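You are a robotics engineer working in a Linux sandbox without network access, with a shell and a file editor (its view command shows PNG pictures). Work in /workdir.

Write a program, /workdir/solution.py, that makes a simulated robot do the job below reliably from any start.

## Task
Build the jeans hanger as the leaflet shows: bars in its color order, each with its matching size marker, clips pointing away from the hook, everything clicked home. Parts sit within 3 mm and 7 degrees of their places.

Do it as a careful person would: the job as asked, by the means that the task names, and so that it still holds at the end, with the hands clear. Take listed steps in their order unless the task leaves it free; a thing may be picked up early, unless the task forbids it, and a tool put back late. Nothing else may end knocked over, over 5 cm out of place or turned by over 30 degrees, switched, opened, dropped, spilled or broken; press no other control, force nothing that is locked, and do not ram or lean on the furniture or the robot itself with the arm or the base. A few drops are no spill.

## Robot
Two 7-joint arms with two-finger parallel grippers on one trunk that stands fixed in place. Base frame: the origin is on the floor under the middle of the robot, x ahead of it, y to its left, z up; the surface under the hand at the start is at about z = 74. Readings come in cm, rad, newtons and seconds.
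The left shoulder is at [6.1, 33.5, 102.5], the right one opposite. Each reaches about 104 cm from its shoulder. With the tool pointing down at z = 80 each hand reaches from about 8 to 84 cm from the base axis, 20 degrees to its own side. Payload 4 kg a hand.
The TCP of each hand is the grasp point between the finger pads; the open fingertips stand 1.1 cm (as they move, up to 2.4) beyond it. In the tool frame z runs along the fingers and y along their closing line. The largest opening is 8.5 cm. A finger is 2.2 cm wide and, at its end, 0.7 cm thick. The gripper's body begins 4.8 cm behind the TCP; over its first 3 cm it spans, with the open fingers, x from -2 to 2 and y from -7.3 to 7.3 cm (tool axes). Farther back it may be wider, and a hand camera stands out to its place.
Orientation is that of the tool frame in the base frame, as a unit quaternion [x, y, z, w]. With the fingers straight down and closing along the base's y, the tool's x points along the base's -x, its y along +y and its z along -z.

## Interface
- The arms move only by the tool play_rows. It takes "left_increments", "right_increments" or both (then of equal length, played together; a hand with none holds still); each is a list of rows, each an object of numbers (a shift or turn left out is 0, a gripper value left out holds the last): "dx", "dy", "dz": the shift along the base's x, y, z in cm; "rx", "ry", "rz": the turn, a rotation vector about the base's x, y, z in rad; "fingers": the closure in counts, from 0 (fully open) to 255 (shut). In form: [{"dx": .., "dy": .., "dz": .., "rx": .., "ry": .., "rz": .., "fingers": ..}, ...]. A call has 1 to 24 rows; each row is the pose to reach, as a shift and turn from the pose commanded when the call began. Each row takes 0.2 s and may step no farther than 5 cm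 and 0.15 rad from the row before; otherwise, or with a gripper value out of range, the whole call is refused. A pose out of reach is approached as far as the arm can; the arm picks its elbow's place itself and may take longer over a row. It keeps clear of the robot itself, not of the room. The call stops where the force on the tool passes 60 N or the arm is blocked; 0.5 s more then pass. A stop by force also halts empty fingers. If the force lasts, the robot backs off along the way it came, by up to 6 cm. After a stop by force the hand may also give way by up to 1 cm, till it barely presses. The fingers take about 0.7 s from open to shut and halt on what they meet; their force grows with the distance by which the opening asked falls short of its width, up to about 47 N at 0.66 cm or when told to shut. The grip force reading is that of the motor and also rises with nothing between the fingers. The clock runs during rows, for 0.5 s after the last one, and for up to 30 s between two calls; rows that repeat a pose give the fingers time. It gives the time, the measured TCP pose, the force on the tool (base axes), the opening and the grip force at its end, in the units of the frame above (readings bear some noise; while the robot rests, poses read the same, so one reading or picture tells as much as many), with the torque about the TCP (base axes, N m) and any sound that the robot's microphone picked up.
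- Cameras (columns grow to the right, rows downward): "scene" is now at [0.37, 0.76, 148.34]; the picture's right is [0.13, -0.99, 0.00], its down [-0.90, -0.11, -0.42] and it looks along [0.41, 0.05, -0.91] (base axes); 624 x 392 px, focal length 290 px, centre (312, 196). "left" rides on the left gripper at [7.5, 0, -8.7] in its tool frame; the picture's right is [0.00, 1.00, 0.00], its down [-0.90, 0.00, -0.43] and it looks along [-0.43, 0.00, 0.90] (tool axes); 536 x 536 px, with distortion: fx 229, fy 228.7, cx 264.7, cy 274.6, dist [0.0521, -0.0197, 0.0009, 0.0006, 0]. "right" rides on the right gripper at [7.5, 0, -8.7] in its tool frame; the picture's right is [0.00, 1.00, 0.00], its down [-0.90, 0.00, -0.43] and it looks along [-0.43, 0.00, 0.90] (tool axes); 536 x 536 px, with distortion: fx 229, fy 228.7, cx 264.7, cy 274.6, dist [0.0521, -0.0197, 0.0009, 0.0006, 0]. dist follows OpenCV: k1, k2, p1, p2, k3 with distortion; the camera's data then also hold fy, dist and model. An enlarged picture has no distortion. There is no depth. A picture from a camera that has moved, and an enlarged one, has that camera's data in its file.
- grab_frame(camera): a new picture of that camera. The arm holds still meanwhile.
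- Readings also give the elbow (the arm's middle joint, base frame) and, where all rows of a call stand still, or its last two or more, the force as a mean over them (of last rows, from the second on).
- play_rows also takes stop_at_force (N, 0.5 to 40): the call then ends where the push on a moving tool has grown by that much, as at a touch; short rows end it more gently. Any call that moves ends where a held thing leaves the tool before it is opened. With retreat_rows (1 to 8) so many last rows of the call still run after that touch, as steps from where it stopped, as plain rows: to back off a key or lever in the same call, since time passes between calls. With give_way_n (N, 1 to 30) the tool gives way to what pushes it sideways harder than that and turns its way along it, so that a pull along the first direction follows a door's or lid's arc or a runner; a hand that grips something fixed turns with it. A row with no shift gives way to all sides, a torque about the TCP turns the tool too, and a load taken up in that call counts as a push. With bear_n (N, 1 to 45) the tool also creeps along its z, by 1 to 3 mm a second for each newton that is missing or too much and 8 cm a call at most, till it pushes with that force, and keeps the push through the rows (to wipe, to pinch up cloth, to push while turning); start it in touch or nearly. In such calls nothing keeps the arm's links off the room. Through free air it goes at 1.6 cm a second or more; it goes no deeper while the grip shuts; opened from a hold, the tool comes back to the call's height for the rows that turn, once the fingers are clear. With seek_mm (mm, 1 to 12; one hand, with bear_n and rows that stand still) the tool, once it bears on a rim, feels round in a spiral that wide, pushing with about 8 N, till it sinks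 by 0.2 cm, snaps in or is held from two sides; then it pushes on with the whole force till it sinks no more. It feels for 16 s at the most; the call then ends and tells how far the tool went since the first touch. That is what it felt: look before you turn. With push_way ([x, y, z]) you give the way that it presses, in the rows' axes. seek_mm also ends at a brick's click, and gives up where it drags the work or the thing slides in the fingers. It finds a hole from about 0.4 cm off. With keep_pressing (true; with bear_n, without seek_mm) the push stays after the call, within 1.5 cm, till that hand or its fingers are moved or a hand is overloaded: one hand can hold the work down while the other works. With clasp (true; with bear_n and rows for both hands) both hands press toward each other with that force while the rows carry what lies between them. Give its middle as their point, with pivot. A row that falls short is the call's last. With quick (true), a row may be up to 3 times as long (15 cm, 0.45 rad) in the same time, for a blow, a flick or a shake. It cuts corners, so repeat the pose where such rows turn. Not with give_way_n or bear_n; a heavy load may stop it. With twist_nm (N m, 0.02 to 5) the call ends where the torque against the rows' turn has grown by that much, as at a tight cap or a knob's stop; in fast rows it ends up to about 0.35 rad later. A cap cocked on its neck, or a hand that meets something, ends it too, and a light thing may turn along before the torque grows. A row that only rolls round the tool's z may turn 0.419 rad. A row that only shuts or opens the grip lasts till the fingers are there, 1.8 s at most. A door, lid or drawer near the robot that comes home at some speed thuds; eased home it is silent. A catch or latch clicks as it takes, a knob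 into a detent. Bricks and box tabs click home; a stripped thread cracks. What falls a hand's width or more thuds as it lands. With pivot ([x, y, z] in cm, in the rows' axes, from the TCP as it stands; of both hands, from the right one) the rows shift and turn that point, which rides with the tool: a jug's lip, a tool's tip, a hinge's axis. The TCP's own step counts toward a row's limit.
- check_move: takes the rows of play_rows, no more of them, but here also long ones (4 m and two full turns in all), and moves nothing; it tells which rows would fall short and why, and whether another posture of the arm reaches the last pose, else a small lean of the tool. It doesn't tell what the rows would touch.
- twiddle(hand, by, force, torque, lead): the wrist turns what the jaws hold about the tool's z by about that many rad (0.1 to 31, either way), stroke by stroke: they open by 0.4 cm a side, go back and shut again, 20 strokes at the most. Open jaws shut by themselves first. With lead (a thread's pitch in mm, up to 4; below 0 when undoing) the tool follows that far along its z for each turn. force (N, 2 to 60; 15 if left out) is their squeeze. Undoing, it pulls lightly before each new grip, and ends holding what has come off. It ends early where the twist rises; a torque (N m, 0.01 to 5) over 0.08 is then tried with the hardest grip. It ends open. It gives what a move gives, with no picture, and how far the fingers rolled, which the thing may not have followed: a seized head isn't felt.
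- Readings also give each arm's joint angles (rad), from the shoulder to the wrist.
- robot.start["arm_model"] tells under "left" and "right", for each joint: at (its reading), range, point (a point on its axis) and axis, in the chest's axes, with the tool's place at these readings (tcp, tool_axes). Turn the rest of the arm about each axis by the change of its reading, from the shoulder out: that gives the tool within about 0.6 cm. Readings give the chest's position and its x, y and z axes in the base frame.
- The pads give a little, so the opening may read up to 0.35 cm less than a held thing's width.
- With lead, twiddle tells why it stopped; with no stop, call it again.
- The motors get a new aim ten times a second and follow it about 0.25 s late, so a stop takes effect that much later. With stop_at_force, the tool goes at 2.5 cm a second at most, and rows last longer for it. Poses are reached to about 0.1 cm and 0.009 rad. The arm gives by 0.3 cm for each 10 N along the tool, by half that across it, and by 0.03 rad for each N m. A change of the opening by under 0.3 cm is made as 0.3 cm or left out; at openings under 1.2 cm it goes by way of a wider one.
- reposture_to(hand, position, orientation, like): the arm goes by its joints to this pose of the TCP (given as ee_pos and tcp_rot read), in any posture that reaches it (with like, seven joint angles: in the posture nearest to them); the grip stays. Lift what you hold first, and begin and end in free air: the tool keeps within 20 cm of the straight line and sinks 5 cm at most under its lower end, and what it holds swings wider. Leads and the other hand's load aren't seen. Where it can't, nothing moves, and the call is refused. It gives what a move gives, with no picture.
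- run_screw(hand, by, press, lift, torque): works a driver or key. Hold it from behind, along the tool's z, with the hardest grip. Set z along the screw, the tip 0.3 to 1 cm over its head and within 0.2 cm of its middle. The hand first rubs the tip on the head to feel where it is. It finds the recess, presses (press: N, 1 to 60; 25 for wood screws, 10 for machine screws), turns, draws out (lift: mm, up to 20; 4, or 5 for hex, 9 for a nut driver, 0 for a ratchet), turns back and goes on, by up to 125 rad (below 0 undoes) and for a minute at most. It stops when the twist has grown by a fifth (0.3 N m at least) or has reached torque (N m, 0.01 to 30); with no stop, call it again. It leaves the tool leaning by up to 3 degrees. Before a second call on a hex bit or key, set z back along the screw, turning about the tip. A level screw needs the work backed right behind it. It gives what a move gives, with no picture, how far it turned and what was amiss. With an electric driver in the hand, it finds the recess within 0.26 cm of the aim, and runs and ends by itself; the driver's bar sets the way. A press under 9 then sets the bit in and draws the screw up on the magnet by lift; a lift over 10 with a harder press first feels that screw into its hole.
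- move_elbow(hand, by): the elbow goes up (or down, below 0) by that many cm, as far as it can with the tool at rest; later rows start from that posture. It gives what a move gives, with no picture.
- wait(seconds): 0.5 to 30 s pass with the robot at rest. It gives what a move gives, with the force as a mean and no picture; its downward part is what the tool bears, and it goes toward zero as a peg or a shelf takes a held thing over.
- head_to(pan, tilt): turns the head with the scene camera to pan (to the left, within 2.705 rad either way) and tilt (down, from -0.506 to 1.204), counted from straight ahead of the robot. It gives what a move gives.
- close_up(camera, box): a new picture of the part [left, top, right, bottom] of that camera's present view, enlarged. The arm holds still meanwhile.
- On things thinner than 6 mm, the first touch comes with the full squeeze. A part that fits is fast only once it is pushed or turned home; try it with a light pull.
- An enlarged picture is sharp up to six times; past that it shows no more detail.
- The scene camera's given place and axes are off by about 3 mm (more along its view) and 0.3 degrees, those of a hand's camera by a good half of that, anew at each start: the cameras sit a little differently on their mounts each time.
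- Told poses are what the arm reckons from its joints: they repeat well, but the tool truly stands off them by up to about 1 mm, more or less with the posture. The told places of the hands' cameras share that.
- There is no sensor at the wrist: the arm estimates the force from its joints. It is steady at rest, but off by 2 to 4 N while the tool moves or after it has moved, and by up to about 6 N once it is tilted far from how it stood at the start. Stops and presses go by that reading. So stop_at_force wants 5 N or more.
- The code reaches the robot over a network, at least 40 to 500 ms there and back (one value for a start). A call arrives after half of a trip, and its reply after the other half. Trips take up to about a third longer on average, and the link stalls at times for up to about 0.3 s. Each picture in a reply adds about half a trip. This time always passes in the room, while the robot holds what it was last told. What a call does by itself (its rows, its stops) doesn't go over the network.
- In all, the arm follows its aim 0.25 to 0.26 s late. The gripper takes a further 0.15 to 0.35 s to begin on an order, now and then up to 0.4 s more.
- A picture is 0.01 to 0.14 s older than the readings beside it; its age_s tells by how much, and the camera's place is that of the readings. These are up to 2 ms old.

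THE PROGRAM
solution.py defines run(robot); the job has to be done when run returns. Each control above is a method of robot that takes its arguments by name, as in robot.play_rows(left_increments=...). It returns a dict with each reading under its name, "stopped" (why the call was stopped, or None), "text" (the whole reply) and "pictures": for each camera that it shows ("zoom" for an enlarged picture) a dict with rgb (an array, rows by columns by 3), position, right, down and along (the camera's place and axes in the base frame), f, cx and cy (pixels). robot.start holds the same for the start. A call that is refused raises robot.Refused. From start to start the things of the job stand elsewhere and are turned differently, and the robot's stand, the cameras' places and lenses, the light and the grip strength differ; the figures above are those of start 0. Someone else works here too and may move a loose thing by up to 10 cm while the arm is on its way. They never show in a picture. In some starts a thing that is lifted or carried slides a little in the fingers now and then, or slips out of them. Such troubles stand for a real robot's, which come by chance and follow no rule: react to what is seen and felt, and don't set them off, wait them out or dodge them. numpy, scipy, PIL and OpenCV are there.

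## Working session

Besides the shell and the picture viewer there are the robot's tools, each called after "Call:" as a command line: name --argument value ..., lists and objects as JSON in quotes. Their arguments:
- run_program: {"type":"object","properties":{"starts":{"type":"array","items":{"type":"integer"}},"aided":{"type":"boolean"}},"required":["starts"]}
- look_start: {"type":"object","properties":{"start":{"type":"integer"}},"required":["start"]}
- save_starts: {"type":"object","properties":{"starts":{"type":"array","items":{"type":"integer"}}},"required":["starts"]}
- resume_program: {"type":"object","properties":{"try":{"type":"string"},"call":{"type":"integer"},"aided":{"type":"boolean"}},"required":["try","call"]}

Start 0 reads:
clock: 0.0
left_ee_pos: [43.63, 14.6, 107.65]
left_tcp_rot: [0.0, 1.0, 0.0, 0.0]
left_force: [0.0, 0.0, 0.0]
left_wrist_torque: [0.0, 0.0, 0.0]
left_finger_gap: 8.53
left_grasp_force: 0.1
left_joint angles: [0.148, 0.288, -0.417, 1.445, 0.117, 1.431, 2.574]
left_elbow: [17.71, 31.89, 142.92]
right_ee_pos: [46.36, -28.27, 106.73]
right_tcp_rot: [-0.001, 1.0, 0.0, 0.001]
right_force: [0.0, 0.0, 0.0]
right_wrist_torque: [0.0, 0.0, 0.0]
right_finger_gap: 8.53
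right_grasp_force: 0.0
right_joint angles: [-0.716, 0.576, -1.41, 1.496, 0.569, 1.545, 2.463]
right_elbow: [22.19, -48.5, 138.1]
chest position: [0.02, 0.01, 102.5]
chest axes: [[1.0, 0.0004, 0.0], [-0.0004, 1.0, 0.0], [0.0, 0.0, 1.0]]
head pan, tilt: [0.126, 1.141]
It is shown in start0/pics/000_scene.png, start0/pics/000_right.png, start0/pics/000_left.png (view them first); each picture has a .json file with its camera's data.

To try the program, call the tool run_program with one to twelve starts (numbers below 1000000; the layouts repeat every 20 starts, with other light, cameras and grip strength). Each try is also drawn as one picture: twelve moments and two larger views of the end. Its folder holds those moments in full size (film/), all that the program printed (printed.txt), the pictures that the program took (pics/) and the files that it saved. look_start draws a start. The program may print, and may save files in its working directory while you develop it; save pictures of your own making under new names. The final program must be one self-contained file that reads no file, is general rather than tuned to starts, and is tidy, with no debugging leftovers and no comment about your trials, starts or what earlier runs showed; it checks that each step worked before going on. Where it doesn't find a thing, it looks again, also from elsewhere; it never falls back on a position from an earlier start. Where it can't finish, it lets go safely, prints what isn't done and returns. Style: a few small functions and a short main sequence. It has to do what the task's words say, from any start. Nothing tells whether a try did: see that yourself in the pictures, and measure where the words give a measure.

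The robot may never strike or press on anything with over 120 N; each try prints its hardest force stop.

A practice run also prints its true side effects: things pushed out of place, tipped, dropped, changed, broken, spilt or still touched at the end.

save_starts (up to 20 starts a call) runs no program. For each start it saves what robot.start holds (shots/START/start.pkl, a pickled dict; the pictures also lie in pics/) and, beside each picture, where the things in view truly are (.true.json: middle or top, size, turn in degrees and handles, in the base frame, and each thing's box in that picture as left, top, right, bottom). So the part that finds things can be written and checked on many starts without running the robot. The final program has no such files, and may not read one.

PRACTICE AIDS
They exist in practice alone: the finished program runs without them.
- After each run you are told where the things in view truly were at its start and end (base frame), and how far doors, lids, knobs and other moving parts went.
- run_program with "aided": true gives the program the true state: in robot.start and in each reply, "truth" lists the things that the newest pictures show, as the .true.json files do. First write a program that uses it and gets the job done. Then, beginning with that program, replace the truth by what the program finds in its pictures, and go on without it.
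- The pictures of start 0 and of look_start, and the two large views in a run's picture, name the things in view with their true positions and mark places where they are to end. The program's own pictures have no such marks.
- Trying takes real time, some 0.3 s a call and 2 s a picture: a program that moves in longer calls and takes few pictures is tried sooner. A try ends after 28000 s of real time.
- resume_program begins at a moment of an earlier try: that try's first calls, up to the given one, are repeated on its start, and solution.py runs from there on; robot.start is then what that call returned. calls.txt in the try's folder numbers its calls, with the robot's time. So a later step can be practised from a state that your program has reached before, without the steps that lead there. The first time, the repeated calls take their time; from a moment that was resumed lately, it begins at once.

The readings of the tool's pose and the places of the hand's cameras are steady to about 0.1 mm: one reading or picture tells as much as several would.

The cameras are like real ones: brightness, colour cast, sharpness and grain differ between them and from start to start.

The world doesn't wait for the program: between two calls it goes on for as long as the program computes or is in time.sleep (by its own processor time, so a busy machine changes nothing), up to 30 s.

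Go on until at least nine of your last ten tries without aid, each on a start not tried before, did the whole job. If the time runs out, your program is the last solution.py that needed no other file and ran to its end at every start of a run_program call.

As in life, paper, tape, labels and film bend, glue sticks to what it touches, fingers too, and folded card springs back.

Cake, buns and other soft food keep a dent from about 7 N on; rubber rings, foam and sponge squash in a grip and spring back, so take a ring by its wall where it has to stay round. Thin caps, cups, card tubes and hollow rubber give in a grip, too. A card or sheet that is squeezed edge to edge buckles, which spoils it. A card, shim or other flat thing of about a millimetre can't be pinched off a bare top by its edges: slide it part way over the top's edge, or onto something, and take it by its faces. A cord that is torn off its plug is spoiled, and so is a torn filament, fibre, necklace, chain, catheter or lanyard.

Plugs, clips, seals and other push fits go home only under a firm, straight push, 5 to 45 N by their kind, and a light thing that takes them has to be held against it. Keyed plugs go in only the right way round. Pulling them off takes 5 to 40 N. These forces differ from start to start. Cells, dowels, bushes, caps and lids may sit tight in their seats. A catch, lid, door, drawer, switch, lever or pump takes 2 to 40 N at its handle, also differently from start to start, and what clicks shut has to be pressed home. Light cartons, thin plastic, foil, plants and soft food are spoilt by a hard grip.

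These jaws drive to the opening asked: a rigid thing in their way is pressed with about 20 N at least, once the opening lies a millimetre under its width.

```bash
cd /workdir; ls -laR . | head -50; cat start0/pics/*.json; nproc; free -g; python3 -c "import cv2, scipy, numpy; print(cv2.__version__, scipy.__version__, numpy.__version__)"; pip list 2>/dev/null
```

```text
.:
total 16
drwxr-xr-x  4 agent agent 4096 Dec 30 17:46 .
drwxr-xr-x 22 root  root  4096 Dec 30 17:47 ..
drwxr-xr-x  2 agent agent 4096 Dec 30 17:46 pics
drwxr-xr-x  3 agent agent 4096 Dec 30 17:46 start0

./pics:
total 8
drwxr-xr-x 2 agent agent 4096 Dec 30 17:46 .
drwxr-xr-x 4 agent agent 4096 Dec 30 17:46 ..

./start0:
total 12
drwxr-xr-x 3 agent agent 4096 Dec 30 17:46 .
drwxr-xr-x 4 agent agent 4096 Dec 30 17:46 ..
drwxr-xr-x 2 agent agent 4096 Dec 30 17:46 pics

./start0/pics:
total 1212
drwxr-xr-x 2 agent agent   4096 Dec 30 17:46 .
drwxr-xr-x 3 agent agent   4096 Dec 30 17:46 ..
-rw-r--r-- 1 agent agent    270 Jan  1  1970 000_left.json
-rw-r--r-- 1 agent agent 401288 Jan  1  1970 000_left.png
-rw-r--r-- 1 agent agent    272 Jan  1  1970 000_right.json
-rw-r--r-- 1 agent agent 412952 Jan  1  1970 000_right.png
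-rw-r--r-- 1 agent agent    193 Jan  1  1970 000_scene.json
-rw-r--r-- 1 agent agent 404430 Jan  1  1970 000_scene.png
{"position": [36.03, 14.59, 116.48], "right": [-0.0006, 1.0, 0.0008], "down": [0.9025, 0.0002, 0.4306], "along": [0.4306, 0.001, -0.9025], "f": 229.0, "cx": 264.7, "cy": 274.6, "fy": 228.7, "dist": [0.0521, -0.0197, 0.0009, 0.0006, 0], "model": "radial", "age_s": 0.051}{"position": [38.83, -28.27, 115.49], "right": [-0.0017, 1.0, 0.0004], "down": [0.9018, 0.0014, 0.4323], "along": [0.4323, 0.0011, -0.9018], "f": 229.0, "cx": 264.7, "cy": 274.6, "fy": 228.7, "dist": [0.0521, -0.0197, 0.0009, 0.0006, 0], "model": "radial", "age_s": 0.026}{"position": [0.37, 0.76, 148.34], "right": [0.1254, -0.9921, 0.0], "down": [-0.9021, -0.1141, -0.4163], "along": [0.413, 0.0522, -0.9092], "f": 289.8, "cx": 312.0, "cy": 196.0, "age_s": 0.049}2
               total        used        free      shared  buff/cache   available
Mem:               3           0           3           0           0           3
Swap:              0           0           0
4.12.0 1.16.1 2.3.5
```

View /workdir/start0/pics/000_scene.png

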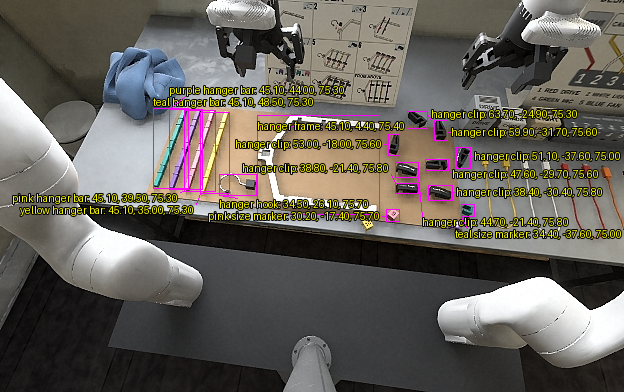

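View /workdir/start0/pics/000_right.png

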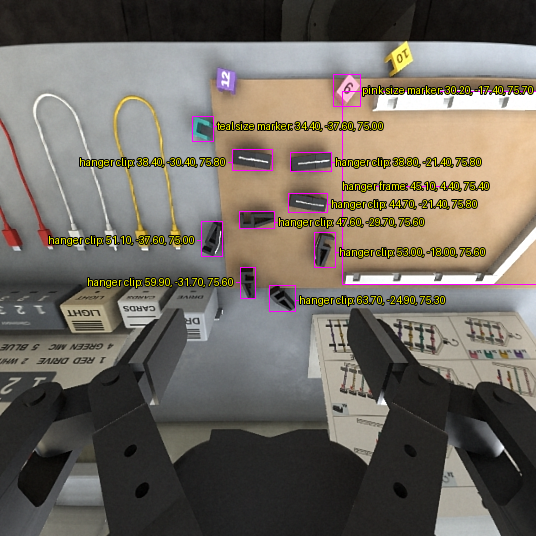

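View /workdir/start0/pics/000_left.png

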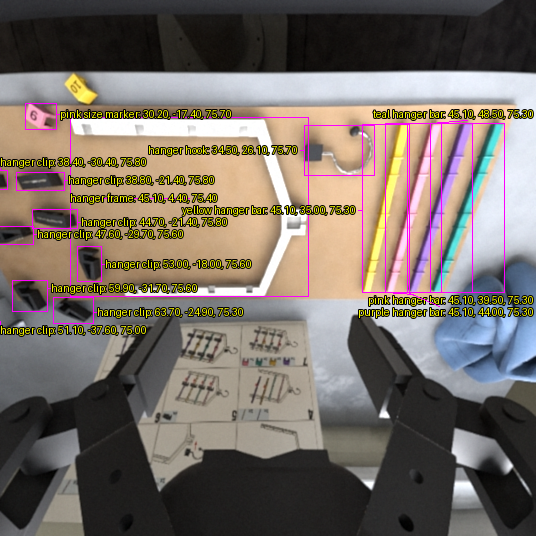

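Call:
save_starts --starts '[0,1,2,3,4,5,6,7,8,9,10,11,12,13,14,15,16,17,18,19]'

```text
shots/0: start.pkl, pics/000_scene.true.json, pics/000_right.true.json, pics/000_left.true.json
shots/1: start.pkl, pics/000_scene.true.json, pics/000_right.true.json, pics/000_left.true.json
shots/2: start.pkl, pics/000_scene.true.json, pics/000_right.true.json, pics/000_left.true.json
shots/3: start.pkl, pics/000_scene.true.json, pics/000_right.true.json, pics/000_left.true.json
shots/4: start.pkl, pics/000_scene.true.json, pics/000_right.true.json, pics/000_left.true.json
shots/5: start.pkl, pics/000_scene.true.json, pics/000_right.true.json, pics/000_left.true.json
shots/6: start.pkl, pics/000_scene.true.json, pics/000_right.true.json, pics/000_left.true.json
shots/7: start.pkl, pics/000_scene.true.json, pics/000_right.true.json, pics/000_left.true.json
shots/8: start.pkl, pics/000_scene.true.json, pics/000_right.true.json, pics/000_left.true.json
shots/9: start.pkl, pics/000_scene.true.json, pics/000_right.true.json, pics/000_left.true.json
shots/10: start.pkl, pics/000_scene.true.json, pics/000_right.true.json, pics/000_left.true.json
shots/11: start.pkl, pics/000_scene.true.json, pics/000_right.true.json, pics/000_left.true.json
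shots/12: start.pkl, pics/000_scene.true.json, pics/000_right.true.json, pics/000_left.true.json
shots/13: start.pkl, pics/000_scene.true.json, pics/000_right.true.json, pics/000_left.true.json
shots/14: start.pkl, pics/000_scene.true.json, pics/000_right.true.json, pics/000_left.true.json
shots/15: start.pkl, pics/000_scene.true.json, pics/000_right.true.json, pics/000_left.true.json
shots/16: start.pkl, pics/000_scene.true.json, pics/000_right.true.json, pics/000_left.true.json
shots/17: start.pkl, pics/000_scene.true.json, pics/000_right.true.json, pics/000_left.true.json
shots/18: start.pkl, pics/000_scene.true.json, pics/000_right.true.json, pics/000_left.true.json
shots/19: start.pkl, pics/000_scene.true.json, pics/000_right.true.json, pics/000_left.true.json
```

Call:
look_start --start 1

```text
clock: 0.0
left_ee_pos: [44.27, 12.37, 104.17]
left_tcp_rot: [0.0, 1.0, 0.0, 0.0]
left_force: [0.0, 0.0, 0.0]
left_wrist_torque: [0.0, 0.0, 0.0]
left_finger_gap: 8.53
left_grasp_force: 0.1
left_joint angles: [-0.005, 0.405, -0.74, 1.477, 0.274, 1.367, 2.393]
left_elbow: [22.1, 33.79, 141.3]
right_ee_pos: [47.89, -25.78, 107.58]
right_tcp_rot: [-0.001, 1.0, -0.001, 0.001]
right_force: [0.0, 0.0, 0.0]
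right_wrist_torque: [0.0, 0.0, 0.0]
right_finger_gap: 8.53
right_grasp_force: 0.1
right_joint angles: [-0.578, 0.546, -1.276, 1.415, 0.524, 1.553, 2.482]
right_elbow: [23.4, -45.5, 138.78]
chest position: [-0.01, 0.02, 102.48]
chest axes: [[1.0, 0.0004, 0.0], [-0.0004, 1.0, 0.0], [0.0, 0.0, 1.0]]
head pan, tilt: [0.093, 1.08]
pictures: runs/002_start1/pics/000_scene.png, runs/002_start1/pics/000_right.png, runs/002_start1/pics/000_left.png
```

```bash
cd /workdir; ls -R shots/0; for c in scene right left; do echo $c; cat shots/0/pics/000_$c.true.json; echo; done; python3 -c "
import pickle
d=pickle.load(open('shots/0/start.pkl','rb'))
for k,v in d.items():
    if k!='pictures': print(k, ':', v)
    else:
        for c,p in v.items(): print(c,{a:(b if a!='rgb' else b.shape) for a,b in p.items()})
"
```

```text
shots/0:
pics
start.pkl

shots/0/pics:
000_left.json
000_left.png
000_left.true.json
000_right.json
000_right.png
000_right.true.json
000_scene.json
000_scene.png
000_scene.true.json
scene
{"time_s": 0.0, "things": [{"name": "hanger frame", "centre": [45.1, 4.4, 75.4], "size": [34.7, 29.4, 1.6], "yaw": -90.0, "tilt": 0, "foot_top_z": [74.6, 76.2], "box": [257, 115, 379, 214]}, {"name": "hanger hook", "centre": [34.5, 26.1, 75.7], "size": [10.5, 6.6, 2.2], "yaw": -90.0, "tilt": 0, "foot_top_z": [74.6, 76.8], "box": [219, 174, 256, 195]}, {"name": "pink hanger bar", "centre": [45.1, 39.5, 75.3], "size": [1.5, 28.0, 1.4], "yaw": -90.0, "tilt": 0, "foot_top_z": [74.6, 76.0], "box": [184, 110, 215, 191]}, {"name": "teal hanger bar", "centre": [45.1, 48.5, 75.3], "size": [1.5, 28.0, 1.4], "yaw": -90.0, "tilt": 0, "foot_top_z": [74.6, 76.0], "box": [153, 108, 188, 188]}, {"name": "yellow hanger bar", "centre": [45.1, 35.0, 75.3], "size": [1.5, 28.0, 1.4], "yaw": -90.0, "tilt":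 0, "foot_top_z": [74.6, 76.0], "box": [200, 112, 229, 193]}, {"name": "purple hanger bar", "centre": [45.1, 44.0, 75.3], "size": [1.5, 28.0, 1.4], "yaw": -90.0, "tilt": 0, "foot_top_z": [74.6, 76.0], "box": [169, 109, 202, 189]}, {"name": "hanger clip", "centre": [38.8, -21.4, 75.8], "size": [5.8, 2.0, 2.4], "yaw": -84.0, "tilt": 0, "foot_top_z": [74.6, 77.0], "box": [395, 183, 418, 193]}, {"name": "hanger clip", "centre": [44.7, -21.4, 75.8], "size": [5.8, 2.0, 2.4], "yaw": -98.0, "tilt": 0, "foot_top_z": [74.6, 77.0], "box": [395, 162, 418, 177]}, {"name": "hanger clip", "centre": [53.0, -18.0, 75.6], "size": [5.8, 2.0, 2.4], "yaw": -13.0, "tilt": 90, "foot_top_z": [74.6, 76.6], "box": [388, 134, 399, 155]}, {"name": "hanger clip", "centre": [63.7, -24.9, 75.3], "size": [5.8, 2.0, 2.4], "yaw": 38.0, "tilt": 95, "foot_top_z": [73.9, 76.7], "box": [407, 111, 427, 128]}, {"name": "hanger clip", "centre": [38.4, -30.4, 75.8], "size": [5.8, 2.0, 2.4], "yaw": -98.0, "tilt": 0, "foot_top_z": [74.6, 77.0], "box": [428, 185, 452, 200]}, {"name": "hanger clip", "centre": [47.6, -29.7, 75.6], "size": [5.8, 2.0, 2.4], "yaw": 92.0, "tilt": 90, "foot_top_z": [74.6, 76.6], "box": [425, 159, 448, 170]}, {"name": "hanger clip", "centre": [51.1, -37.6, 75.0], "size": [5.8, 2.0, 2.4], "yaw": 153.0, "tilt": 90, "foot_top_z": [74.0, 76.0], "box": [456, 147, 470, 168]}, {"name": "hanger clip", "centre": [59.9, -31.7, 75.6], "size": [5.8, 2.0, 2.4], "yaw": 3.0, "tilt": 90, "foot_top_z": [74.6, 76.6], "box": [434, 120, 447, 140]}, {"name": "pink size marker", "centre": [30.2, -17.4, 75.7], "size": [2.3, 2.0, 2.2], "yaw": -37.0, "tilt": 0, "foot_top_z": [74.6, 76.8], "box": [386, 209, 399, 221]}, {"name": "teal size marker", "centre": [34.4, -37.6, 75.0], "size": [2.3, 2.0, 2.2], "yaw": -18.0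, "tilt": 90, "foot_top_z": [74.0, 76.0], "box": [461, 204, 474, 216]}]}
right
{"time_s": 0.0, "things": [{"name": "hanger frame", "centre": [45.1, 4.4, 75.4], "size": [34.7, 29.4, 1.6], "yaw": -90.0, "tilt": 0, "foot_top_z": [74.6, 76.2], "box": [342, 91, 557, 284]}, {"name": "hanger hook", "centre": [34.5, 26.1, 75.7], "size": [10.5, 6.6, 2.2], "yaw": -90.0, "tilt": 0, "foot_top_z": [74.6, 76.8]}, {"name": "pink hanger bar", "centre": [45.1, 39.5, 75.3], "size": [1.5, 28.0, 1.4], "yaw": -90.0, "tilt": 0, "foot_top_z": [74.6, 76.0]}, {"name": "teal hanger bar", "centre": [45.1, 48.5, 75.3], "size": [1.5, 28.0, 1.4], "yaw": -90.0, "tilt": 0, "foot_top_z": [74.6, 76.0]}, {"name": "yellow hanger bar", "centre": [45.1, 35.0, 75.3], "size": [1.5, 28.0, 1.4], "yaw": -90.0, "tilt": 0, "foot_top_z": [74.6, 76.0]}, {"name": "purple hanger bar", "centre": [45.1, 44.0, 75.3], "size": [1.5, 28.0, 1.4], "yaw": -90.0, "tilt": 0, "foot_top_z": [74.6, 76.0]}, {"name": "hanger clip", "centre": [38.8, -21.4, 75.8], "size": [5.8, 2.0, 2.4], "yaw": -84.0, "tilt": 0, "foot_top_z": [74.6, 77.0], "box": [290, 152, 331, 171]}, {"name": "hanger clip", "centre": [44.7, -21.4, 75.8], "size": [5.8, 2.0, 2.4], "yaw": -98.0, "tilt": 0, "foot_top_z": [74.6, 77.0], "box": [288, 193, 327, 212]}, {"name": "hanger clip", "centre": [53.0, -18.0, 75.6], "size": [5.8, 2.0, 2.4], "yaw": -13.0, "tilt": 90, "foot_top_z": [74.6, 76.6], "box": [314, 232, 335, 267]}, {"name": "hanger clip", "centre": [63.7, -24.9, 75.3], "size": [5.8, 2.0, 2.4], "yaw": 38.0, "tilt": 95, "foot_top_z": [73.9, 76.7], "box": [269, 285, 295, 311]}, {"name": "hanger clip", "centre": [38.4, -30.4, 75.8], "size": [5.8, 2.0, 2.4], "yaw": -98.0, "tilt": 0, "foot_top_z": [74.6, 77.0], "box": [232, 149, 272, 170]}, {"name": "hanger clip", "centre":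 [47.6, -29.7, 75.6], "size": [5.8, 2.0, 2.4], "yaw": 92.0, "tilt": 90, "foot_top_z": [74.6, 76.6], "box": [239, 211, 274, 228]}, {"name": "hanger clip", "centre": [51.1, -37.6, 75.0], "size": [5.8, 2.0, 2.4], "yaw": 153.0, "tilt": 90, "foot_top_z": [74.0, 76.0], "box": [201, 221, 222, 256]}, {"name": "hanger clip", "centre": [59.9, -31.7, 75.6], "size": [5.8, 2.0, 2.4], "yaw": 3.0, "tilt": 90, "foot_top_z": [74.6, 76.6], "box": [240, 267, 255, 298]}, {"name": "pink size marker", "centre": [30.2, -17.4, 75.7], "size": [2.3, 2.0, 2.2], "yaw": -37.0, "tilt": 0, "foot_top_z": [74.6, 76.8], "box": [333, 74, 360, 106]}, {"name": "teal size marker", "centre": [34.4, -37.6, 75.0], "size": [2.3, 2.0, 2.2], "yaw": -18.0, "tilt": 90, "foot_top_z": [74.0, 76.0], "box": [192, 116, 213, 141]}]}
left
{"time_s": 0.0, "things": [{"name": "hanger frame", "centre": [45.1, 4.4, 75.4], "size": [34.7, 29.4, 1.6], "yaw": -90.0, "tilt": 0, "foot_top_z": [74.6, 76.2], "box": [70, 117, 308, 296]}, {"name": "hanger hook", "centre": [34.5, 26.1, 75.7], "size": [10.5, 6.6, 2.2], "yaw": -90.0, "tilt": 0, "foot_top_z": [74.6, 76.8], "box": [304, 125, 374, 175]}, {"name": "pink hanger bar", "centre": [45.1, 39.5, 75.3], "size": [1.5, 28.0, 1.4], "yaw": -90.0, "tilt": 0, "foot_top_z": [74.6, 76.0], "box": [385, 123, 441, 292]}, {"name": "teal hanger bar", "centre": [45.1, 48.5, 75.3], "size": [1.5, 28.0, 1.4], "yaw": -90.0, "tilt": 0, "foot_top_z": [74.6, 76.0], "box": [430, 123, 504, 292]}, {"name": "yellow hanger bar", "centre": [45.1, 35.0, 75.3], "size": [1.5, 28.0, 1.4], "yaw": -90.0, "tilt": 0, "foot_top_z": [74.6, 76.0], "box": [362, 124, 409, 292]}, {"name": "purple hanger bar", "centre": [45.1, 44.0, 75.3], "size": [1.5, 28.0, 1.4], "yaw": -90.0, "tilt": 0, "foot_top_z": [74.6, 76.0], "box": [407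, 123, 472, 292]}, {"name": "hanger clip", "centre": [38.8, -21.4, 75.8], "size": [5.8, 2.0, 2.4], "yaw": -84.0, "tilt": 0, "foot_top_z": [74.6, 77.0], "box": [16, 172, 64, 190]}, {"name": "hanger clip", "centre": [44.7, -21.4, 75.8], "size": [5.8, 2.0, 2.4], "yaw": -98.0, "tilt": 0, "foot_top_z": [74.6, 77.0], "box": [32, 209, 77, 228]}, {"name": "hanger clip", "centre": [53.0, -18.0, 75.6], "size": [5.8, 2.0, 2.4], "yaw": -13.0, "tilt": 90, "foot_top_z": [74.6, 76.6], "box": [77, 246, 101, 281]}, {"name": "hanger clip", "centre": [63.7, -24.9, 75.3], "size": [5.8, 2.0, 2.4], "yaw": 38.0, "tilt": 95, "foot_top_z": [73.9, 76.7], "box": [53, 297, 93, 323]}, {"name": "hanger clip", "centre": [38.4, -30.4, 75.8], "size": [5.8, 2.0, 2.4], "yaw": -98.0, "tilt": 0, "foot_top_z": [74.6, 77.0], "box": [-26, 170, 7, 189]}, {"name": "hanger clip", "centre": [47.6, -29.7, 75.6], "size": [5.8, 2.0, 2.4], "yaw": 92.0, "tilt": 90, "foot_top_z": [74.6, 76.6], "box": [-14, 226, 33, 244]}, {"name": "hanger clip", "centre": [51.1, -37.6, 75.0], "size": [5.8, 2.0, 2.4], "yaw": 153.0, "tilt": 90, "foot_top_z": [74.0, 76.0], "box": [-26, 235, -7, 271]}, {"name": "hanger clip", "centre": [59.9, -31.7, 75.6], "size": [5.8, 2.0, 2.4], "yaw": 3.0, "tilt": 90, "foot_top_z": [74.6, 76.6], "box": [12, 280, 47, 311]}, {"name": "pink size marker", "centre": [30.2, -17.4, 75.7], "size": [2.3, 2.0, 2.2], "yaw": -37.0, "tilt": 0, "foot_top_z": [74.6, 76.8], "box": [25, 103, 56, 129]}, {"name": "teal size marker", "centre": [34.4, -37.6, 75.0], "size": [2.3, 2.0, 2.2], "yaw": -18.0, "tilt": 90, "foot_top_z": [74.0, 76.0]}]}
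stopped : None
text : clock: 0.0
left_ee_pos: [43.63, 14.6, 107.65]
left_tcp_rot: [0.0, 1.0, 0.0, 0.0]
left_force: [0.0, 0.0, 0.0]
left_wrist_torque: [0.0, 0.0, 0.0]
left_finger_gap: 8.53
left_grasp_force: 0.1
left_joint angles: [0.148, 0.288, -0.417, 1.445, 0.117, 1.431, 2.574]
left_elbow: [17.71, 31.89, 142.92]
right_ee_pos: [46.36, -28.27, 106.73]
right_tcp_rot: [-0.001, 1.0, 0.0, 0.001]
right_force: [0.0, 0.0, 0.0]
right_wrist_torque: [0.0, 0.0, 0.0]
right_finger_gap: 8.53
right_grasp_force: 0.0
right_joint angles: [-0.716, 0.576, -1.41, 1.496, 0.569, 1.545, 2.463]
right_elbow: [22.19, -48.5, 138.1]
chest position: [0.02, 0.01, 102.5]
chest axes: [[1.0, 0.0004, 0.0], [-0.0004, 1.0, 0.0], [0.0, 0.0, 1.0]]
head pan, tilt: [0.126, 1.141]
clock : 0.0
left_ee_pos : [43.63, 14.6, 107.65]
left_tcp_rot : [0.0, 1.0, 0.0, 0.0]
left_force : [0.0, 0.0, 0.0]
left_wrist_torque : [0.0, 0.0, 0.0]
left_finger_gap : 8.53
left_grasp_force : 0.1
left_joint angles : [0.148, 0.288, -0.417, 1.445, 0.117, 1.431, 2.574]
left_elbow : [17.71, 31.89, 142.92]
right_ee_pos : [46.36, -28.27, 106.73]
right_tcp_rot : [-0.001, 1.0, 0.0, 0.001]
right_force : [0.0, 0.0, 0.0]
right_wrist_torque : [0.0, 0.0, 0.0]
right_finger_gap : 8.53
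right_grasp_force : 0.0
right_joint angles : [-0.716, 0.576, -1.41, 1.496, 0.569, 1.545, 2.463]
right_elbow : [22.19, -48.5, 138.1]
chest position : [0.02, 0.01, 102.5]
chest axes : [[1.0, 0.0004, 0.0], [-0.0004, 1.0, 0.0], [0.0, 0.0, 1.0]]
head pan, tilt : [0.126, 1.141]
scene {'position': array([  0.37,   0.76, 148.34]), 'right': array([ 0.1254, -0.9921,  0.    ]), 'down': array([-0.9021, -0.1141, -0.4163]), 'along': array([ 0.413 ,  0.0522, -0.9092]), 'f': 289.8, 'cx': 312.0, 'cy': 196.0, 'age_s': 0.049, 'rgb': (392, 624, 3)}
right {'position': array([ 38.83, -28.27, 115.49]), 'right': array([-1.7e-03,  1.0e+00,  4.0e-04]), 'down': array([0.9018, 0.0014, 0.4323]), 'along': array([ 0.4323,  0.0011, -0.9018]), 'f': 229.0, 'cx': 264.7, 'cy': 274.6, 'fy': 228.7, 'dist': array([ 0.0521, -0.0197,  0.0009,  0.0006,  0.    ]), 'model': 'radial', 'age_s': 0.026, 'rgb': (536, 536, 3)}
left {'position': array([ 36.03,  14.59, 116.48]), 'right': array([-6.e-04,  1.e+00,  8.e-04]), 'down': array([9.025e-01, 2.000e-04, 4.306e-01]), 'along': array([ 0.4306,  0.001 , -0.9025]), 'f': 229.0, 'cx': 264.7, 'cy': 274.6, 'fy': 228.7, 'dist': array([ 0.0521, -0.0197,  0.0009,  0.0006,  0.    ]), 'model': 'radial', 'age_s': 0.051, 'rgb': (536, 536, 3)}
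arm_model : {'left': {'at': [0.14888, 0.28868, -0.41661, 1.44601, 0.11694, 1.43134, 2.57506], 'range': [[-3.05433, 3.05433], [-2.19911, 2.19911], [-3.05433, 3.05433], [0.03491, 2.53073], [-3.05433, 3.05433], [-2.04204, 2.04204], [-3.05433, 3.05433]], 'point': [[6.0, 33.0, -12.84], [6.08, 33.53, 0.0], [12.1, 33.27, 20.17], [17.69, 31.85, 40.41], [34.78, 20.23, 37.59], [43.62, 14.59, 36.12], [43.62, 14.58, 19.37]], 'axis': [[0.0, 0.0, -1.0], [0.1483, 0.9889, 0.0], [0.2815, -0.0422, 0.9586], [0.5192, 0.8469, -0.1152], [0.8358, -0.5312, -0.1389], [0.5365, 0.8439, 0.0003], [0.0002, 0.0002, -1.0]], 'slides': [False, False, False, False, False, False, False], 'tcp': [43.62, 14.58, 5.17], 'tool_axes': [[-1.0, -0.0003, -0.0002], [-0.0003, 1.0, 0.0002], [0.0002, 0.0002, -1.0]]}, 'right': {'at': [-0.71524, 0.57631, -1.40988, 1.49557, 0.56968, 1.54514, 2.46353], 'range': [[-3.05433, 3.05433], [-2.19911, 2.19911], [-3.05433, 3.05433], [0.03491, 2.53073], [-3.05433, 3.05433], [-2.04204, 2.04204], [-3.05433, 3.05433]], 'point': [[6.0, -33.0, -12.84], [5.65, -33.41, 0.0], [13.89, -41.41, 17.64], [22.21, -48.5, 35.62], [38.08, -34.98, 35.46], [46.31, -28.31, 35.21], [46.33, -28.3, 18.46]], 'axis': [[0.0, 0.0, 1.0], [0.6558, 0.755, 0.0], [-0.4114, 0.3574, -0.8384], [-0.5197, 0.6637, 0.5379], [-0.7775, -0.6284, 0.0241], [-0.6286, 0.7777, -0.0015], [-0.0021, 0.0002, 1.0]], 'slides': [False, False, False, False, False, False, False], 'tcp': [46.36, -28.3, 4.26], 'tool_axes': [[-1.0, -0.0017, -0.0021], [-0.0017, 1.0, -0.0002], [0.0021, -0.0002, -1.0]]}}
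```

View /workdir/runs/002_start1/pics/000_scene.png

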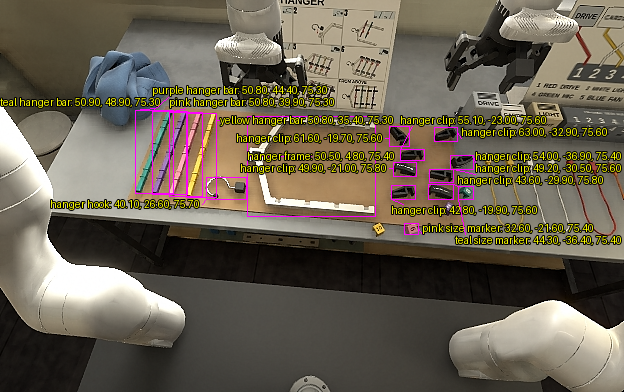

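```bash
cd /workdir; cat > /tmp/m.py <<'E'
import pickle, cv2, numpy as np, json
ims=[]
for s in range(20):
    d=pickle.load(open(f'shots/{s}/start.pkl','rb'))
    im=d['pictures']['scene']['rgb'][:,:,::-1].copy()
    cv2.putText(im,str(s),(10,380),0,1,(0,255,255),2)
    ims.append(im)
for k in range(0,20,6):
    part=ims[k:k+6]
    while len(part)<6: part.append(np.zeros_like(ims[0]))
    cv2.imwrite(f'/tmp/sc{k}.png',np.vstack([np.hstack(part[i:i+2]) for i in (0,2,4)]))
for s in range(20):
    t=json.load(open(f'shots/{s}/pics/000_scene.true.json'))
    d=pickle.load(open(f'shots/{s}/start.pkl','rb'))
    print(s, d['left_ee_pos'], d['right_ee_pos'], d['head pan, tilt'])
    for th in t['things']:
        print('   ',th['name'],th['centre'],th['size'] if s==0 else '',th['yaw'],th['tilt'],th['foot_top_z']) if s<4 else None
E
python3 /tmp/m.py
```

```text
0 [43.63, 14.6, 107.65] [46.36, -28.27, 106.73] [0.126, 1.141]
    hanger frame [45.1, 4.4, 75.4] [34.7, 29.4, 1.6] -90.0 0 [74.6, 76.2]
    hanger hook [34.5, 26.1, 75.7] [10.5, 6.6, 2.2] -90.0 0 [74.6, 76.8]
    pink hanger bar [45.1, 39.5, 75.3] [1.5, 28.0, 1.4] -90.0 0 [74.6, 76.0]
    teal hanger bar [45.1, 48.5, 75.3] [1.5, 28.0, 1.4] -90.0 0 [74.6, 76.0]
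    yellow hanger bar [45.1, 35.0, 75.3] [1.5, 28.0, 1.4] -90.0 0 [74.6, 76.0]
    purple hanger bar [45.1, 44.0, 75.3] [1.5, 28.0, 1.4] -90.0 0 [74.6, 76.0]
    hanger clip [38.8, -21.4, 75.8] [5.8, 2.0, 2.4] -84.0 0 [74.6, 77.0]
    hanger clip [44.7, -21.4, 75.8] [5.8, 2.0, 2.4] -98.0 0 [74.6, 77.0]
    hanger clip [53.0, -18.0, 75.6] [5.8, 2.0, 2.4] -13.0 90 [74.6, 76.6]
    hanger clip [63.7, -24.9, 75.3] [5.8, 2.0, 2.4] 38.0 95 [73.9, 76.7]
    hanger clip [38.4, -30.4, 75.8] [5.8, 2.0, 2.4] -98.0 0 [74.6, 77.0]
    hanger clip [47.6, -29.7, 75.6] [5.8, 2.0, 2.4] 92.0 90 [74.6, 76.6]
    hanger clip [51.1, -37.6, 75.0] [5.8, 2.0, 2.4] 153.0 90 [74.0, 76.0]
    hanger clip [59.9, -31.7, 75.6] [5.8, 2.0, 2.4] 3.0 90 [74.6, 76.6]
    pink size marker [30.2, -17.4, 75.7] [2.3, 2.0, 2.2] -37.0 0 [74.6, 76.8]
    teal size marker [34.4, -37.6, 75.0] [2.3, 2.0, 2.2] -18.0 90 [74.0, 76.0]
1 [44.27, 12.37, 104.17] [47.89, -25.78, 107.58] [0.093, 1.08]
    hanger frame [50.5, 4.8, 75.4]  -90.0 0 [74.6, 76.2]
    hanger hook [40.1, 26.6, 75.7]  -90.0 0 [74.6, 76.8]
    pink hanger bar [50.8, 39.9, 75.3]  -90.0 0 [74.6, 76.0]
    teal hanger bar [50.9, 48.9, 75.3]  -90.0 0 [74.6, 76.0]
    yellow hanger bar [50.8, 35.4, 75.3]  -90.0 0 [74.6, 76.0]
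    purple hanger bar [50.8, 44.4, 75.3]  -90.0 0 [74.6, 76.0]
    hanger clip [42.8, -19.9, 75.6]  102.0 90 [74.6, 76.6]
    hanger clip [49.9, -21.0, 75.8]  -98.0 0 [74.6, 77.0]
    hanger clip [55.1, -23.0, 75.6]  96.0 90 [74.6, 76.6]
    hanger clip [61.6, -19.7, 75.6]  31.0 90 [74.6, 76.6]
    hanger clip [43.6, -29.9, 75.8]  -98.0 0 [74.6, 77.0]
    hanger clip [49.2, -30.5, 75.6]  81.0 90 [74.6, 76.6]
    hanger clip [54.0, -36.9, 75.4]  -70.0 93 [73.9, 76.9]
    hanger clip [63.0, -32.9, 75.6]  109.0 90 [74.6, 76.6]
    pink size marker [32.6, -21.6, 75.4]  115.0 26 [74.0, 76.9]
    teal size marker [44.3, -36.4, 75.4]  -121.0 20 [74.0, 76.8]
2 [52.12, 15.32, 100.69] [47.81, -35.73, 103.64] [0.094, 0.974]
    hanger frame [55.1, -0.6, 75.4]  -90.0 0 [74.6, 76.2]
    hanger hook [44.5, 21.1, 75.7]  -90.0 0 [74.6, 76.8]
    pink hanger bar [55.1, 34.5, 75.3]  -90.0 0 [74.6, 76.0]
    teal hanger bar [61.0, 42.7, 75.3]  86.0 0 [74.6, 76.0]
    yellow hanger bar [55.1, 30.0, 75.3]  -90.0 0 [74.6, 76.0]
    purple hanger bar [55.1, 39.0, 75.3]  -90.0 0 [74.6, 76.0]
    hanger clip [47.9, -21.3, 75.6]  0.0 90 [74.6, 76.6]
    hanger clip [54.7, -26.4, 75.8]  -98.0 0 [74.6, 77.0]
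    hanger clip [61.3, -26.4, 75.8]  -87.0 0 [74.6, 77.0]
    hanger clip [76.3, -28.5, 75.0]  123.0 90 [74.0, 76.0]
    hanger clip [50.1, -36.1, 75.6]  111.0 90 [74.6, 76.6]
    hanger clip [55.6, -37.1, 75.6]  -75.0 90 [74.6, 76.6]
    hanger clip [61.4, -35.4, 75.8]  -84.0 0 [74.6, 77.0]
    hanger clip [72.9, -35.3, 75.4]  -29.0 85 [74.0, 76.8]
    pink size marker [42.1, -28.8, 75.7]  -90.0 0 [74.6, 76.8]
    teal size marker [43.8, -38.1, 75.7]  -18.0 0 [74.6, 76.8]
3 [42.15, 18.38, 106.43] [49.22, -23.02, 103.31] [0.255, 1.201]
    hanger frame [40.2, 9.2, 75.4]  -91.0 0 [74.6, 76.2]
    hanger hook [29.9, 31.0, 75.7]  -91.0 0 [74.6, 76.8]
    pink hanger bar [40.7, 44.3, 75.3]  -91.0 0 [74.6, 76.0]
    teal hanger bar [40.8, 53.3, 75.3]  -91.0 0 [74.6, 76.0]
    yellow hanger bar [40.6, 39.8, 75.3]  -91.0 0 [74.6, 76.0]
    purple hanger bar [40.7, 48.8, 75.3]  -91.0 0 [74.6, 76.0]
    hanger clip [32.2, -15.1, 75.6]  -19.0 90 [74.6, 76.6]
    hanger clip [39.5, -16.5, 75.8]  -99.0 0 [74.6, 77.0]
    hanger clip [45.5, -12.3, 75.6]  173.0 90 [74.6, 76.6]
    hanger clip [54.0, -19.8, 75.6]  166.0 90 [74.6, 76.6]
    hanger clip [28.3, -25.8, 75.6]  -158.0 90 [74.6, 76.6]
    hanger clip [22.1, -26.5, 75.3]  93.0 72 [74.0, 76.6]
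    hanger clip [46.4, -32.0, 75.5]  33.0 99 [74.0, 76.9]
    hanger clip [53.4, -28.0, 75.6]  -63.0 90 [74.6, 76.6]
    pink size marker [26.1, -15.1, 75.7]  -178.0 0 [74.6, 76.8]
    teal size marker [41.5, -24.0, 75.7]  151.0 0 [74.6, 76.8]
4 [53.21, 11.2, 99.88] [52.36, -34.67, 101.12] [0.119, 1.042]
5 [51.47, 17.3, 99.52] [46.17, -28.68, 104.71] [0.239, 0.951]
6 [51.59, 17.03, 102.43] [49.05, -23.45, 100.99] [-0.007, 1.011]
7 [45.17, 8.52, 105.88] [46.99, -27.39, 101.34] [0.009, 1.031]
8 [54.99, 44.85, 102.57] [53.63, -8.61, 99.71] [0.431, 0.866]
9 [44.36, 11.92, 109.27] [47.33, -26.75, 101.11] [0.059, 1.054]
10 [48.03, 25.42, 104.02] [50.25, -20.63, 99.57] [0.166, 1.009]
11 [48.4, 24.73, 100.41] [51.68, -16.66, 101.29] [0.248, 0.976]
12 [48.74, 24.0, 100.85] [42.66, -17.11, 108.79] [0.267, 1.075]
13 [45.33, 7.86, 105.33] [51.35, -35.99, 100.68] [0.012, 1.047]
14 [53.74, 8.12, 100.7] [50.04, -37.76, 101.04] [0.162, 1.11]
15 [44.08, 13.19, 104.37] [47.0, -27.19, 109.32] [0.045, 0.993]
16 [51.99, 15.76, 100.99] [48.14, -25.22, 106.74] [0.122, 0.977]
17 [45.41, 7.15, 109.03] [48.34, -24.92, 102.83] [-0.075, 0.997]
18 [43.02, 16.03, 107.6] [43.84, -13.95, 107.1] [0.305, 1.037]
19 [49.49, 22.55, 104.44] [42.83, -16.63, 105.69] [0.325, 1.047]
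```

View /tmp/sc0.png

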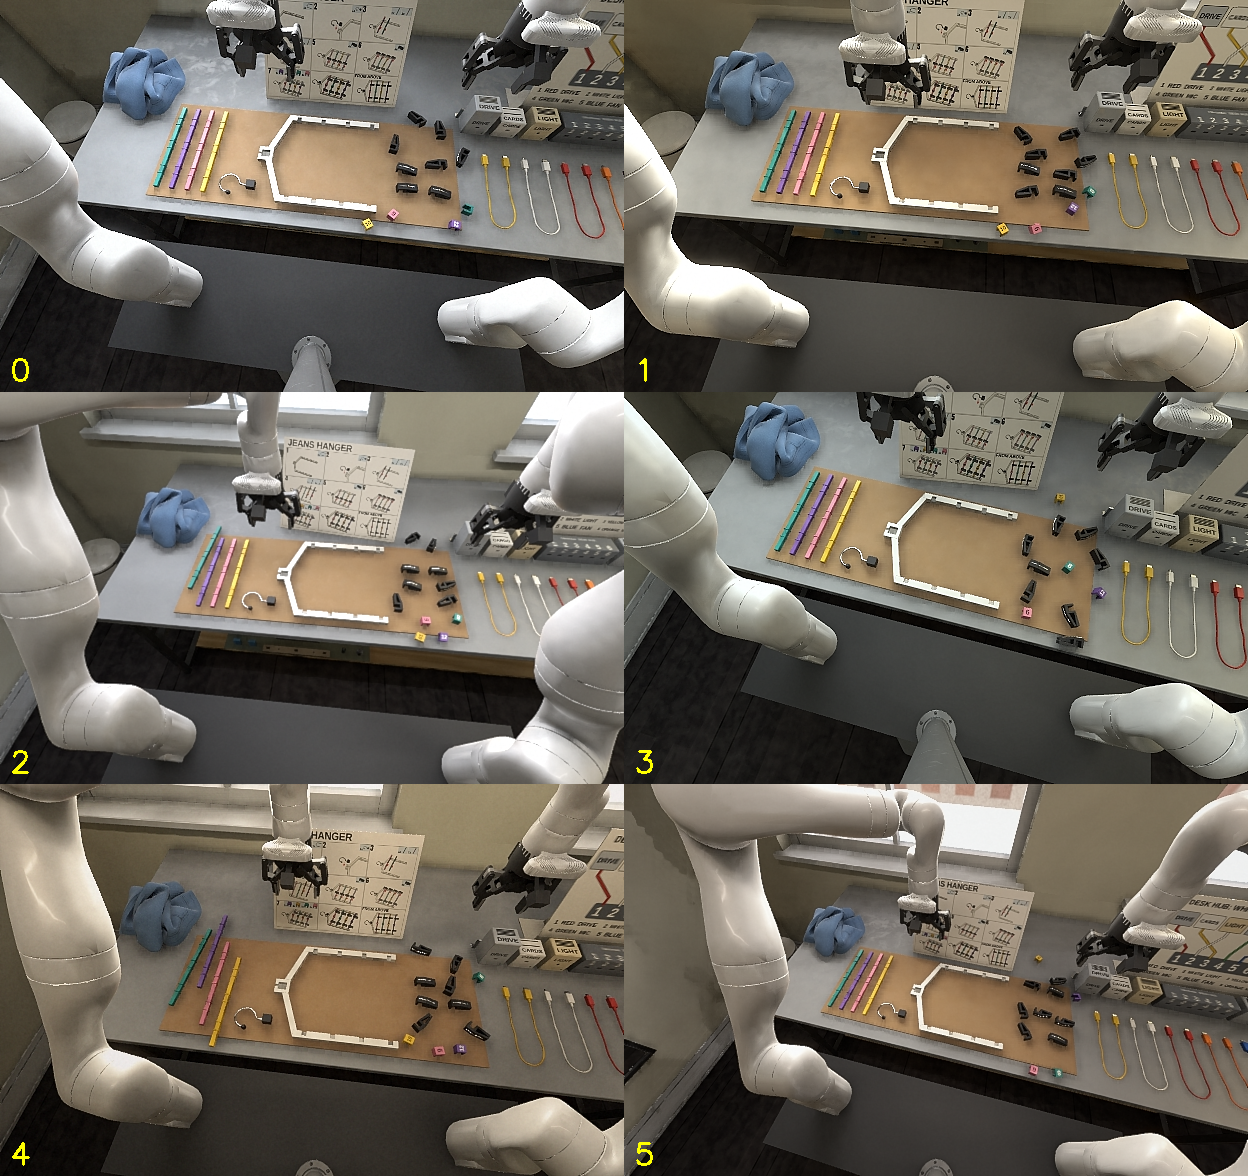

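```bash
cd /workdir; cat > solution.py <<'E'
import numpy as np
def move(robot, hand, d):
    n=int(np.ceil(np.linalg.norm(d)/4))
    rows=[dict(dx=d[0]*(i+1)/n,dy=d[1]*(i+1)/n,dz=d[2]*(i+1)/n) for i in range(n)]
    return robot.play_rows(**{hand+'_increments':rows})
def run(robot):
    r=move(robot,'left',[-8,30,0])
    print(r['text'], list(r.keys()), list(r['pictures'].keys()))
    r=robot.head_to(pan=0.0,tilt=0.75)
    print(r['text'])
    r=robot.grab_frame(camera='scene')
    print(r['text'])
    p=r['pictures']['scene']
    def px(P):
        v=np.array(P)-p['position']
        return p['cx']+p['f']*v@p['right']/(v@p['along']), p['cy']+p['f']*v@p['down']/(v@p['along'])
    u,v=px([76,0,88])
    print(u,v)
    u=int(u);v=int(v)
    r=robot.close_up(camera='scene',box=[u-90,v-80,u+90,v+80])
    print(r['text'],{a:(b if a!='rgb' else b.shape) for a,b in r['pictures']['zoom'].items()})
    for du in (-40,0,40):
        for dv in (-35,0,35):
            r=robot.close_up(camera='scene',box=[u+du-35,v+dv-25,u+du+35,v+dv+25])
    print(r['text'],{a:(b if a!='rgb' else b.shape) for a,b in r['pictures']['zoom'].items()})
E
```

```text
(no output)
```

Call:
run_program --starts '[0]' --aided true

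```text
start 0: the program ran to its end; ended at 10 s after 13 calls; force stops 0; side effects: none; picture: runs/003_start0/film.png
truly, at the start (base frame, cm): hanger frame middle [45.1, 4.4, 75.4], turned -90.0 degrees; hanger hook middle [34.5, 26.1, 75.7], turned -90.0 degrees; pink hanger bar middle [45.1, 39.5, 75.3], turned -90.0 degrees; teal hanger bar middle [45.1, 48.5, 75.3], turned -90.0 degrees; yellow hanger bar middle [45.1, 35.0, 75.3], turned -90.0 degrees; purple hanger bar middle [45.1, 44.0, 75.3], turned -90.0 degrees; hanger clip middle [38.8, -21.4, 75.8], turned -84.0 degrees; hanger clip middle [44.7, -21.4, 75.8], turned -98.0 degrees; hanger clip middle [53.0, -18.0, 75.6], turned -13.0 degrees; hanger clip middle [63.7, -24.9, 75.3], turned 38.0 degrees; hanger clip middle [38.4, -30.4, 75.8], turned -98.0 degrees; hanger clip middle [47.6, -29.7, 75.6], turned 92.0 degrees; hanger clip middle [51.1, -37.6, 75.0], turned 153.0 degrees; hanger clip middle [59.9, -31.7, 75.6], turned 3.0 degrees; pink size marker middle [30.2, -17.4, 75.7], turned -37.0 degrees; teal size marker middle [34.4, -37.6, 75.0], turned -18.0 degrees
truly, at the end (base frame, cm): hanger frame middle [45.1, 4.4, 75.4], turned -90.0 degrees; hanger hook middle [34.5, 26.1, 75.7], turned -90.0 degrees; pink hanger bar middle [45.1, 39.5, 75.3], turned -90.0 degrees; teal hanger bar middle [45.1, 48.5, 75.3], turned -90.0 degrees; yellow hanger bar middle [45.1, 35.0, 75.3], turned -90.0 degrees; purple hanger bar middle [45.1, 44.0, 75.3], turned -90.0 degrees; hanger clip middle [38.8, -21.4, 75.8], turned -84.0 degrees; hanger clip middle [44.7, -21.4, 75.8], turned -98.0 degrees; hanger clip middle [53.0, -18.0, 75.6], turned -13.0 degrees;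 hanger clip middle [63.7, -24.9, 75.3], turned 38.0 degrees; hanger clip middle [38.4, -30.4, 75.8], turned -98.0 degrees; hanger clip middle [47.6, -29.7, 75.6], turned 92.0 degrees; hanger clip middle [51.1, -37.6, 75.0], turned 153.0 degrees; hanger clip middle [59.9, -31.7, 75.6], turned 3.0 degrees; pink size marker middle [30.2, -17.4, 75.7], turned -37.0 degrees; teal size marker middle [34.4, -37.6, 75.0], turned -18.0 degrees
53
left_grasp_force: 0.2
left_joint angles: [-1.583, 0.417, -1.667, 1.712, 0.415, 1.478, 3.007]
left_elbow: [4.58, 49.42, 141.2]
right_ee_pos: [46.36, -28.26, 106.72]
right_tcp_rot: [-0.001, 1.0, 0.0, 0.001]
right_force: [0.7, 0.1, 1.1]
right_wrist_torque: [0.0, 0.11, 0.16]
right_finger_gap: 8.53
right_grasp_force: 0.0
right_joint angles: [-0.714, 0.578, -1.41, 1.496, 0.569, 1.545, 2.464]
right_elbow: [22.19, -48.5, 138.1]
left joints allow a turn about the tool's z of: [0.698, -6.283]
chest position: [0.02, 0.01, 102.5]
chest axes: [[1.0, 0.0001, 0.0], [-0.0001, 1.0, 0.0], [0.0, 0.0, 1.0]]
head pan, tilt: [0.126, 1.141] ['stopped', 'text', 'clock', 'left_ee_pos', 'left_tcp_rot', 'left_force', 'left_wrist_torque', 'left_finger_gap', 'left_grasp_force', 'left_joint angles', 'left_elbow', 'right_ee_pos', 'right_tcp_rot', 'right_force', 'right_wrist_torque', 'right_finger_gap', 'right_grasp_force', 'right_joint angles', 'right_elbow', "left joints allow a turn about the tool's z of", 'chest position', 'chest axes', 'head pan, tilt', 'truth', 'pictures'] []
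clock: 5.2
left_ee_pos: [35.6, 44.56, 107.63]
left_tcp_rot: [0.0, 1.0, 0.0, 0.0]
left_force: [1.3, -0.8, 0.4]
left_wrist_torque: [0.15, 0.11, -0.01]
left_finger_gap: 8.53
left_grasp_force: 0.0
left_joint angles: [-1.578, 0.414, -1.663, 1.714, 0.415, 1.477, 3.007]
left_elbow: [4.61, 49.31, 141.3]
right_ee_pos: [46.36, -28.28, 106.72]
right_tcp_rot: [-0.001, 1.0, 0.0, 0.001]
right_force: [0.9, 0.0, 1.0]
right_wrist_torque: [0.01, 0.13, 0.15]
right_finger_gap: 8.53
right_grasp_force: 0.0
right_joint angles: [-0.714, 0.576, -1.41, 1.496, 0.571, 1.545, 2.464]
right_elbow: [22.19, -48.5, 138.1]
chest position: [0.02, 0.01, 102.5]
chest axes: [[1.0, 0.0, 0.0], [0.0, 1.0, 0.0], [0.0, 0.0, 1.0]]
head pan, tilt: [0.0, 0.75]
taken
312.1837571932286 184.66826446182023
2.45 times; it has an f, cx and cy of its own {'position': array([2.6900e+00, 1.0000e-02, 1.5117e+02]), 'right': array([ 7.e-04, -1.e+00,  0.e+00]), 'down': array([-6.819e-01, -5.000e-04, -7.315e-01]), 'along': array([ 7.315e-01,  5.000e-04, -6.819e-01]), 'f': 710.0, 'cx': 312.0, 'cy': 225.4, 'age_s': 0.035, 'rgb': (392, 624, 3)}
7.84 times; it has an f, cx and cy of its own {'position': array([2.6900e+00, 1.0000e-02, 1.5117e+02]), 'right': array([ 7.e-04, -1.e+00,  0.e+00]), 'down': array([-6.819e-01, -5.000e-04, -7.315e-01]), 'along': array([ 7.315e-01,  5.000e-04, -6.819e-01]), 'f': 2272.0, 'cx': -1.6, 'cy': 15.7, 'age_s': 0.046, 'rgb': (392, 624, 3)}
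```

```bash
cd /workdir; ls -R runs/003_start0 | head -60; cat runs/003_start0/calls.txt | cut -c1-200
```

```text
runs/003_start0:
calls.txt
film
film.png
pics
printed.txt
solution.py

runs/003_start0/film:
00_0s.png
01_0s.png
02_5s.png
03_5s.png
04_5s.png
05_5s.png
06_5s.png
07_5s.png
08_5s.png
09_5s.png
10_10s.png
11_10s.png

runs/003_start0/pics:
000_left.json
000_left.png
000_right.json
000_right.png
000_scene.json
000_scene.png
004_scene.json
004_scene.png
005_zoom.json
005_zoom.png
006_zoom.json
006_zoom.png
007_zoom.json
007_zoom.png
008_zoom.json
008_zoom.png
009_zoom.json
009_zoom.png
010_zoom.json
010_zoom.png
011_zoom.json
011_zoom.png
012_zoom.json
012_zoom.png
013_zoom.json
013_zoom.png
014_zoom.json
014_zoom.png
1 3.7 s play_rows
2 5.2 s head_to
3 5.5 s grab_frame
4 5.8 s close_up
5 6.2 s close_up
6 6.6 s close_up
7 7.0 s close_up
8 7.4 s close_up
9 7.8 s close_up
10 8.1 s close_up
11 8.5 s close_up
12 8.9 s close_up
13 9.3 s close_up
```

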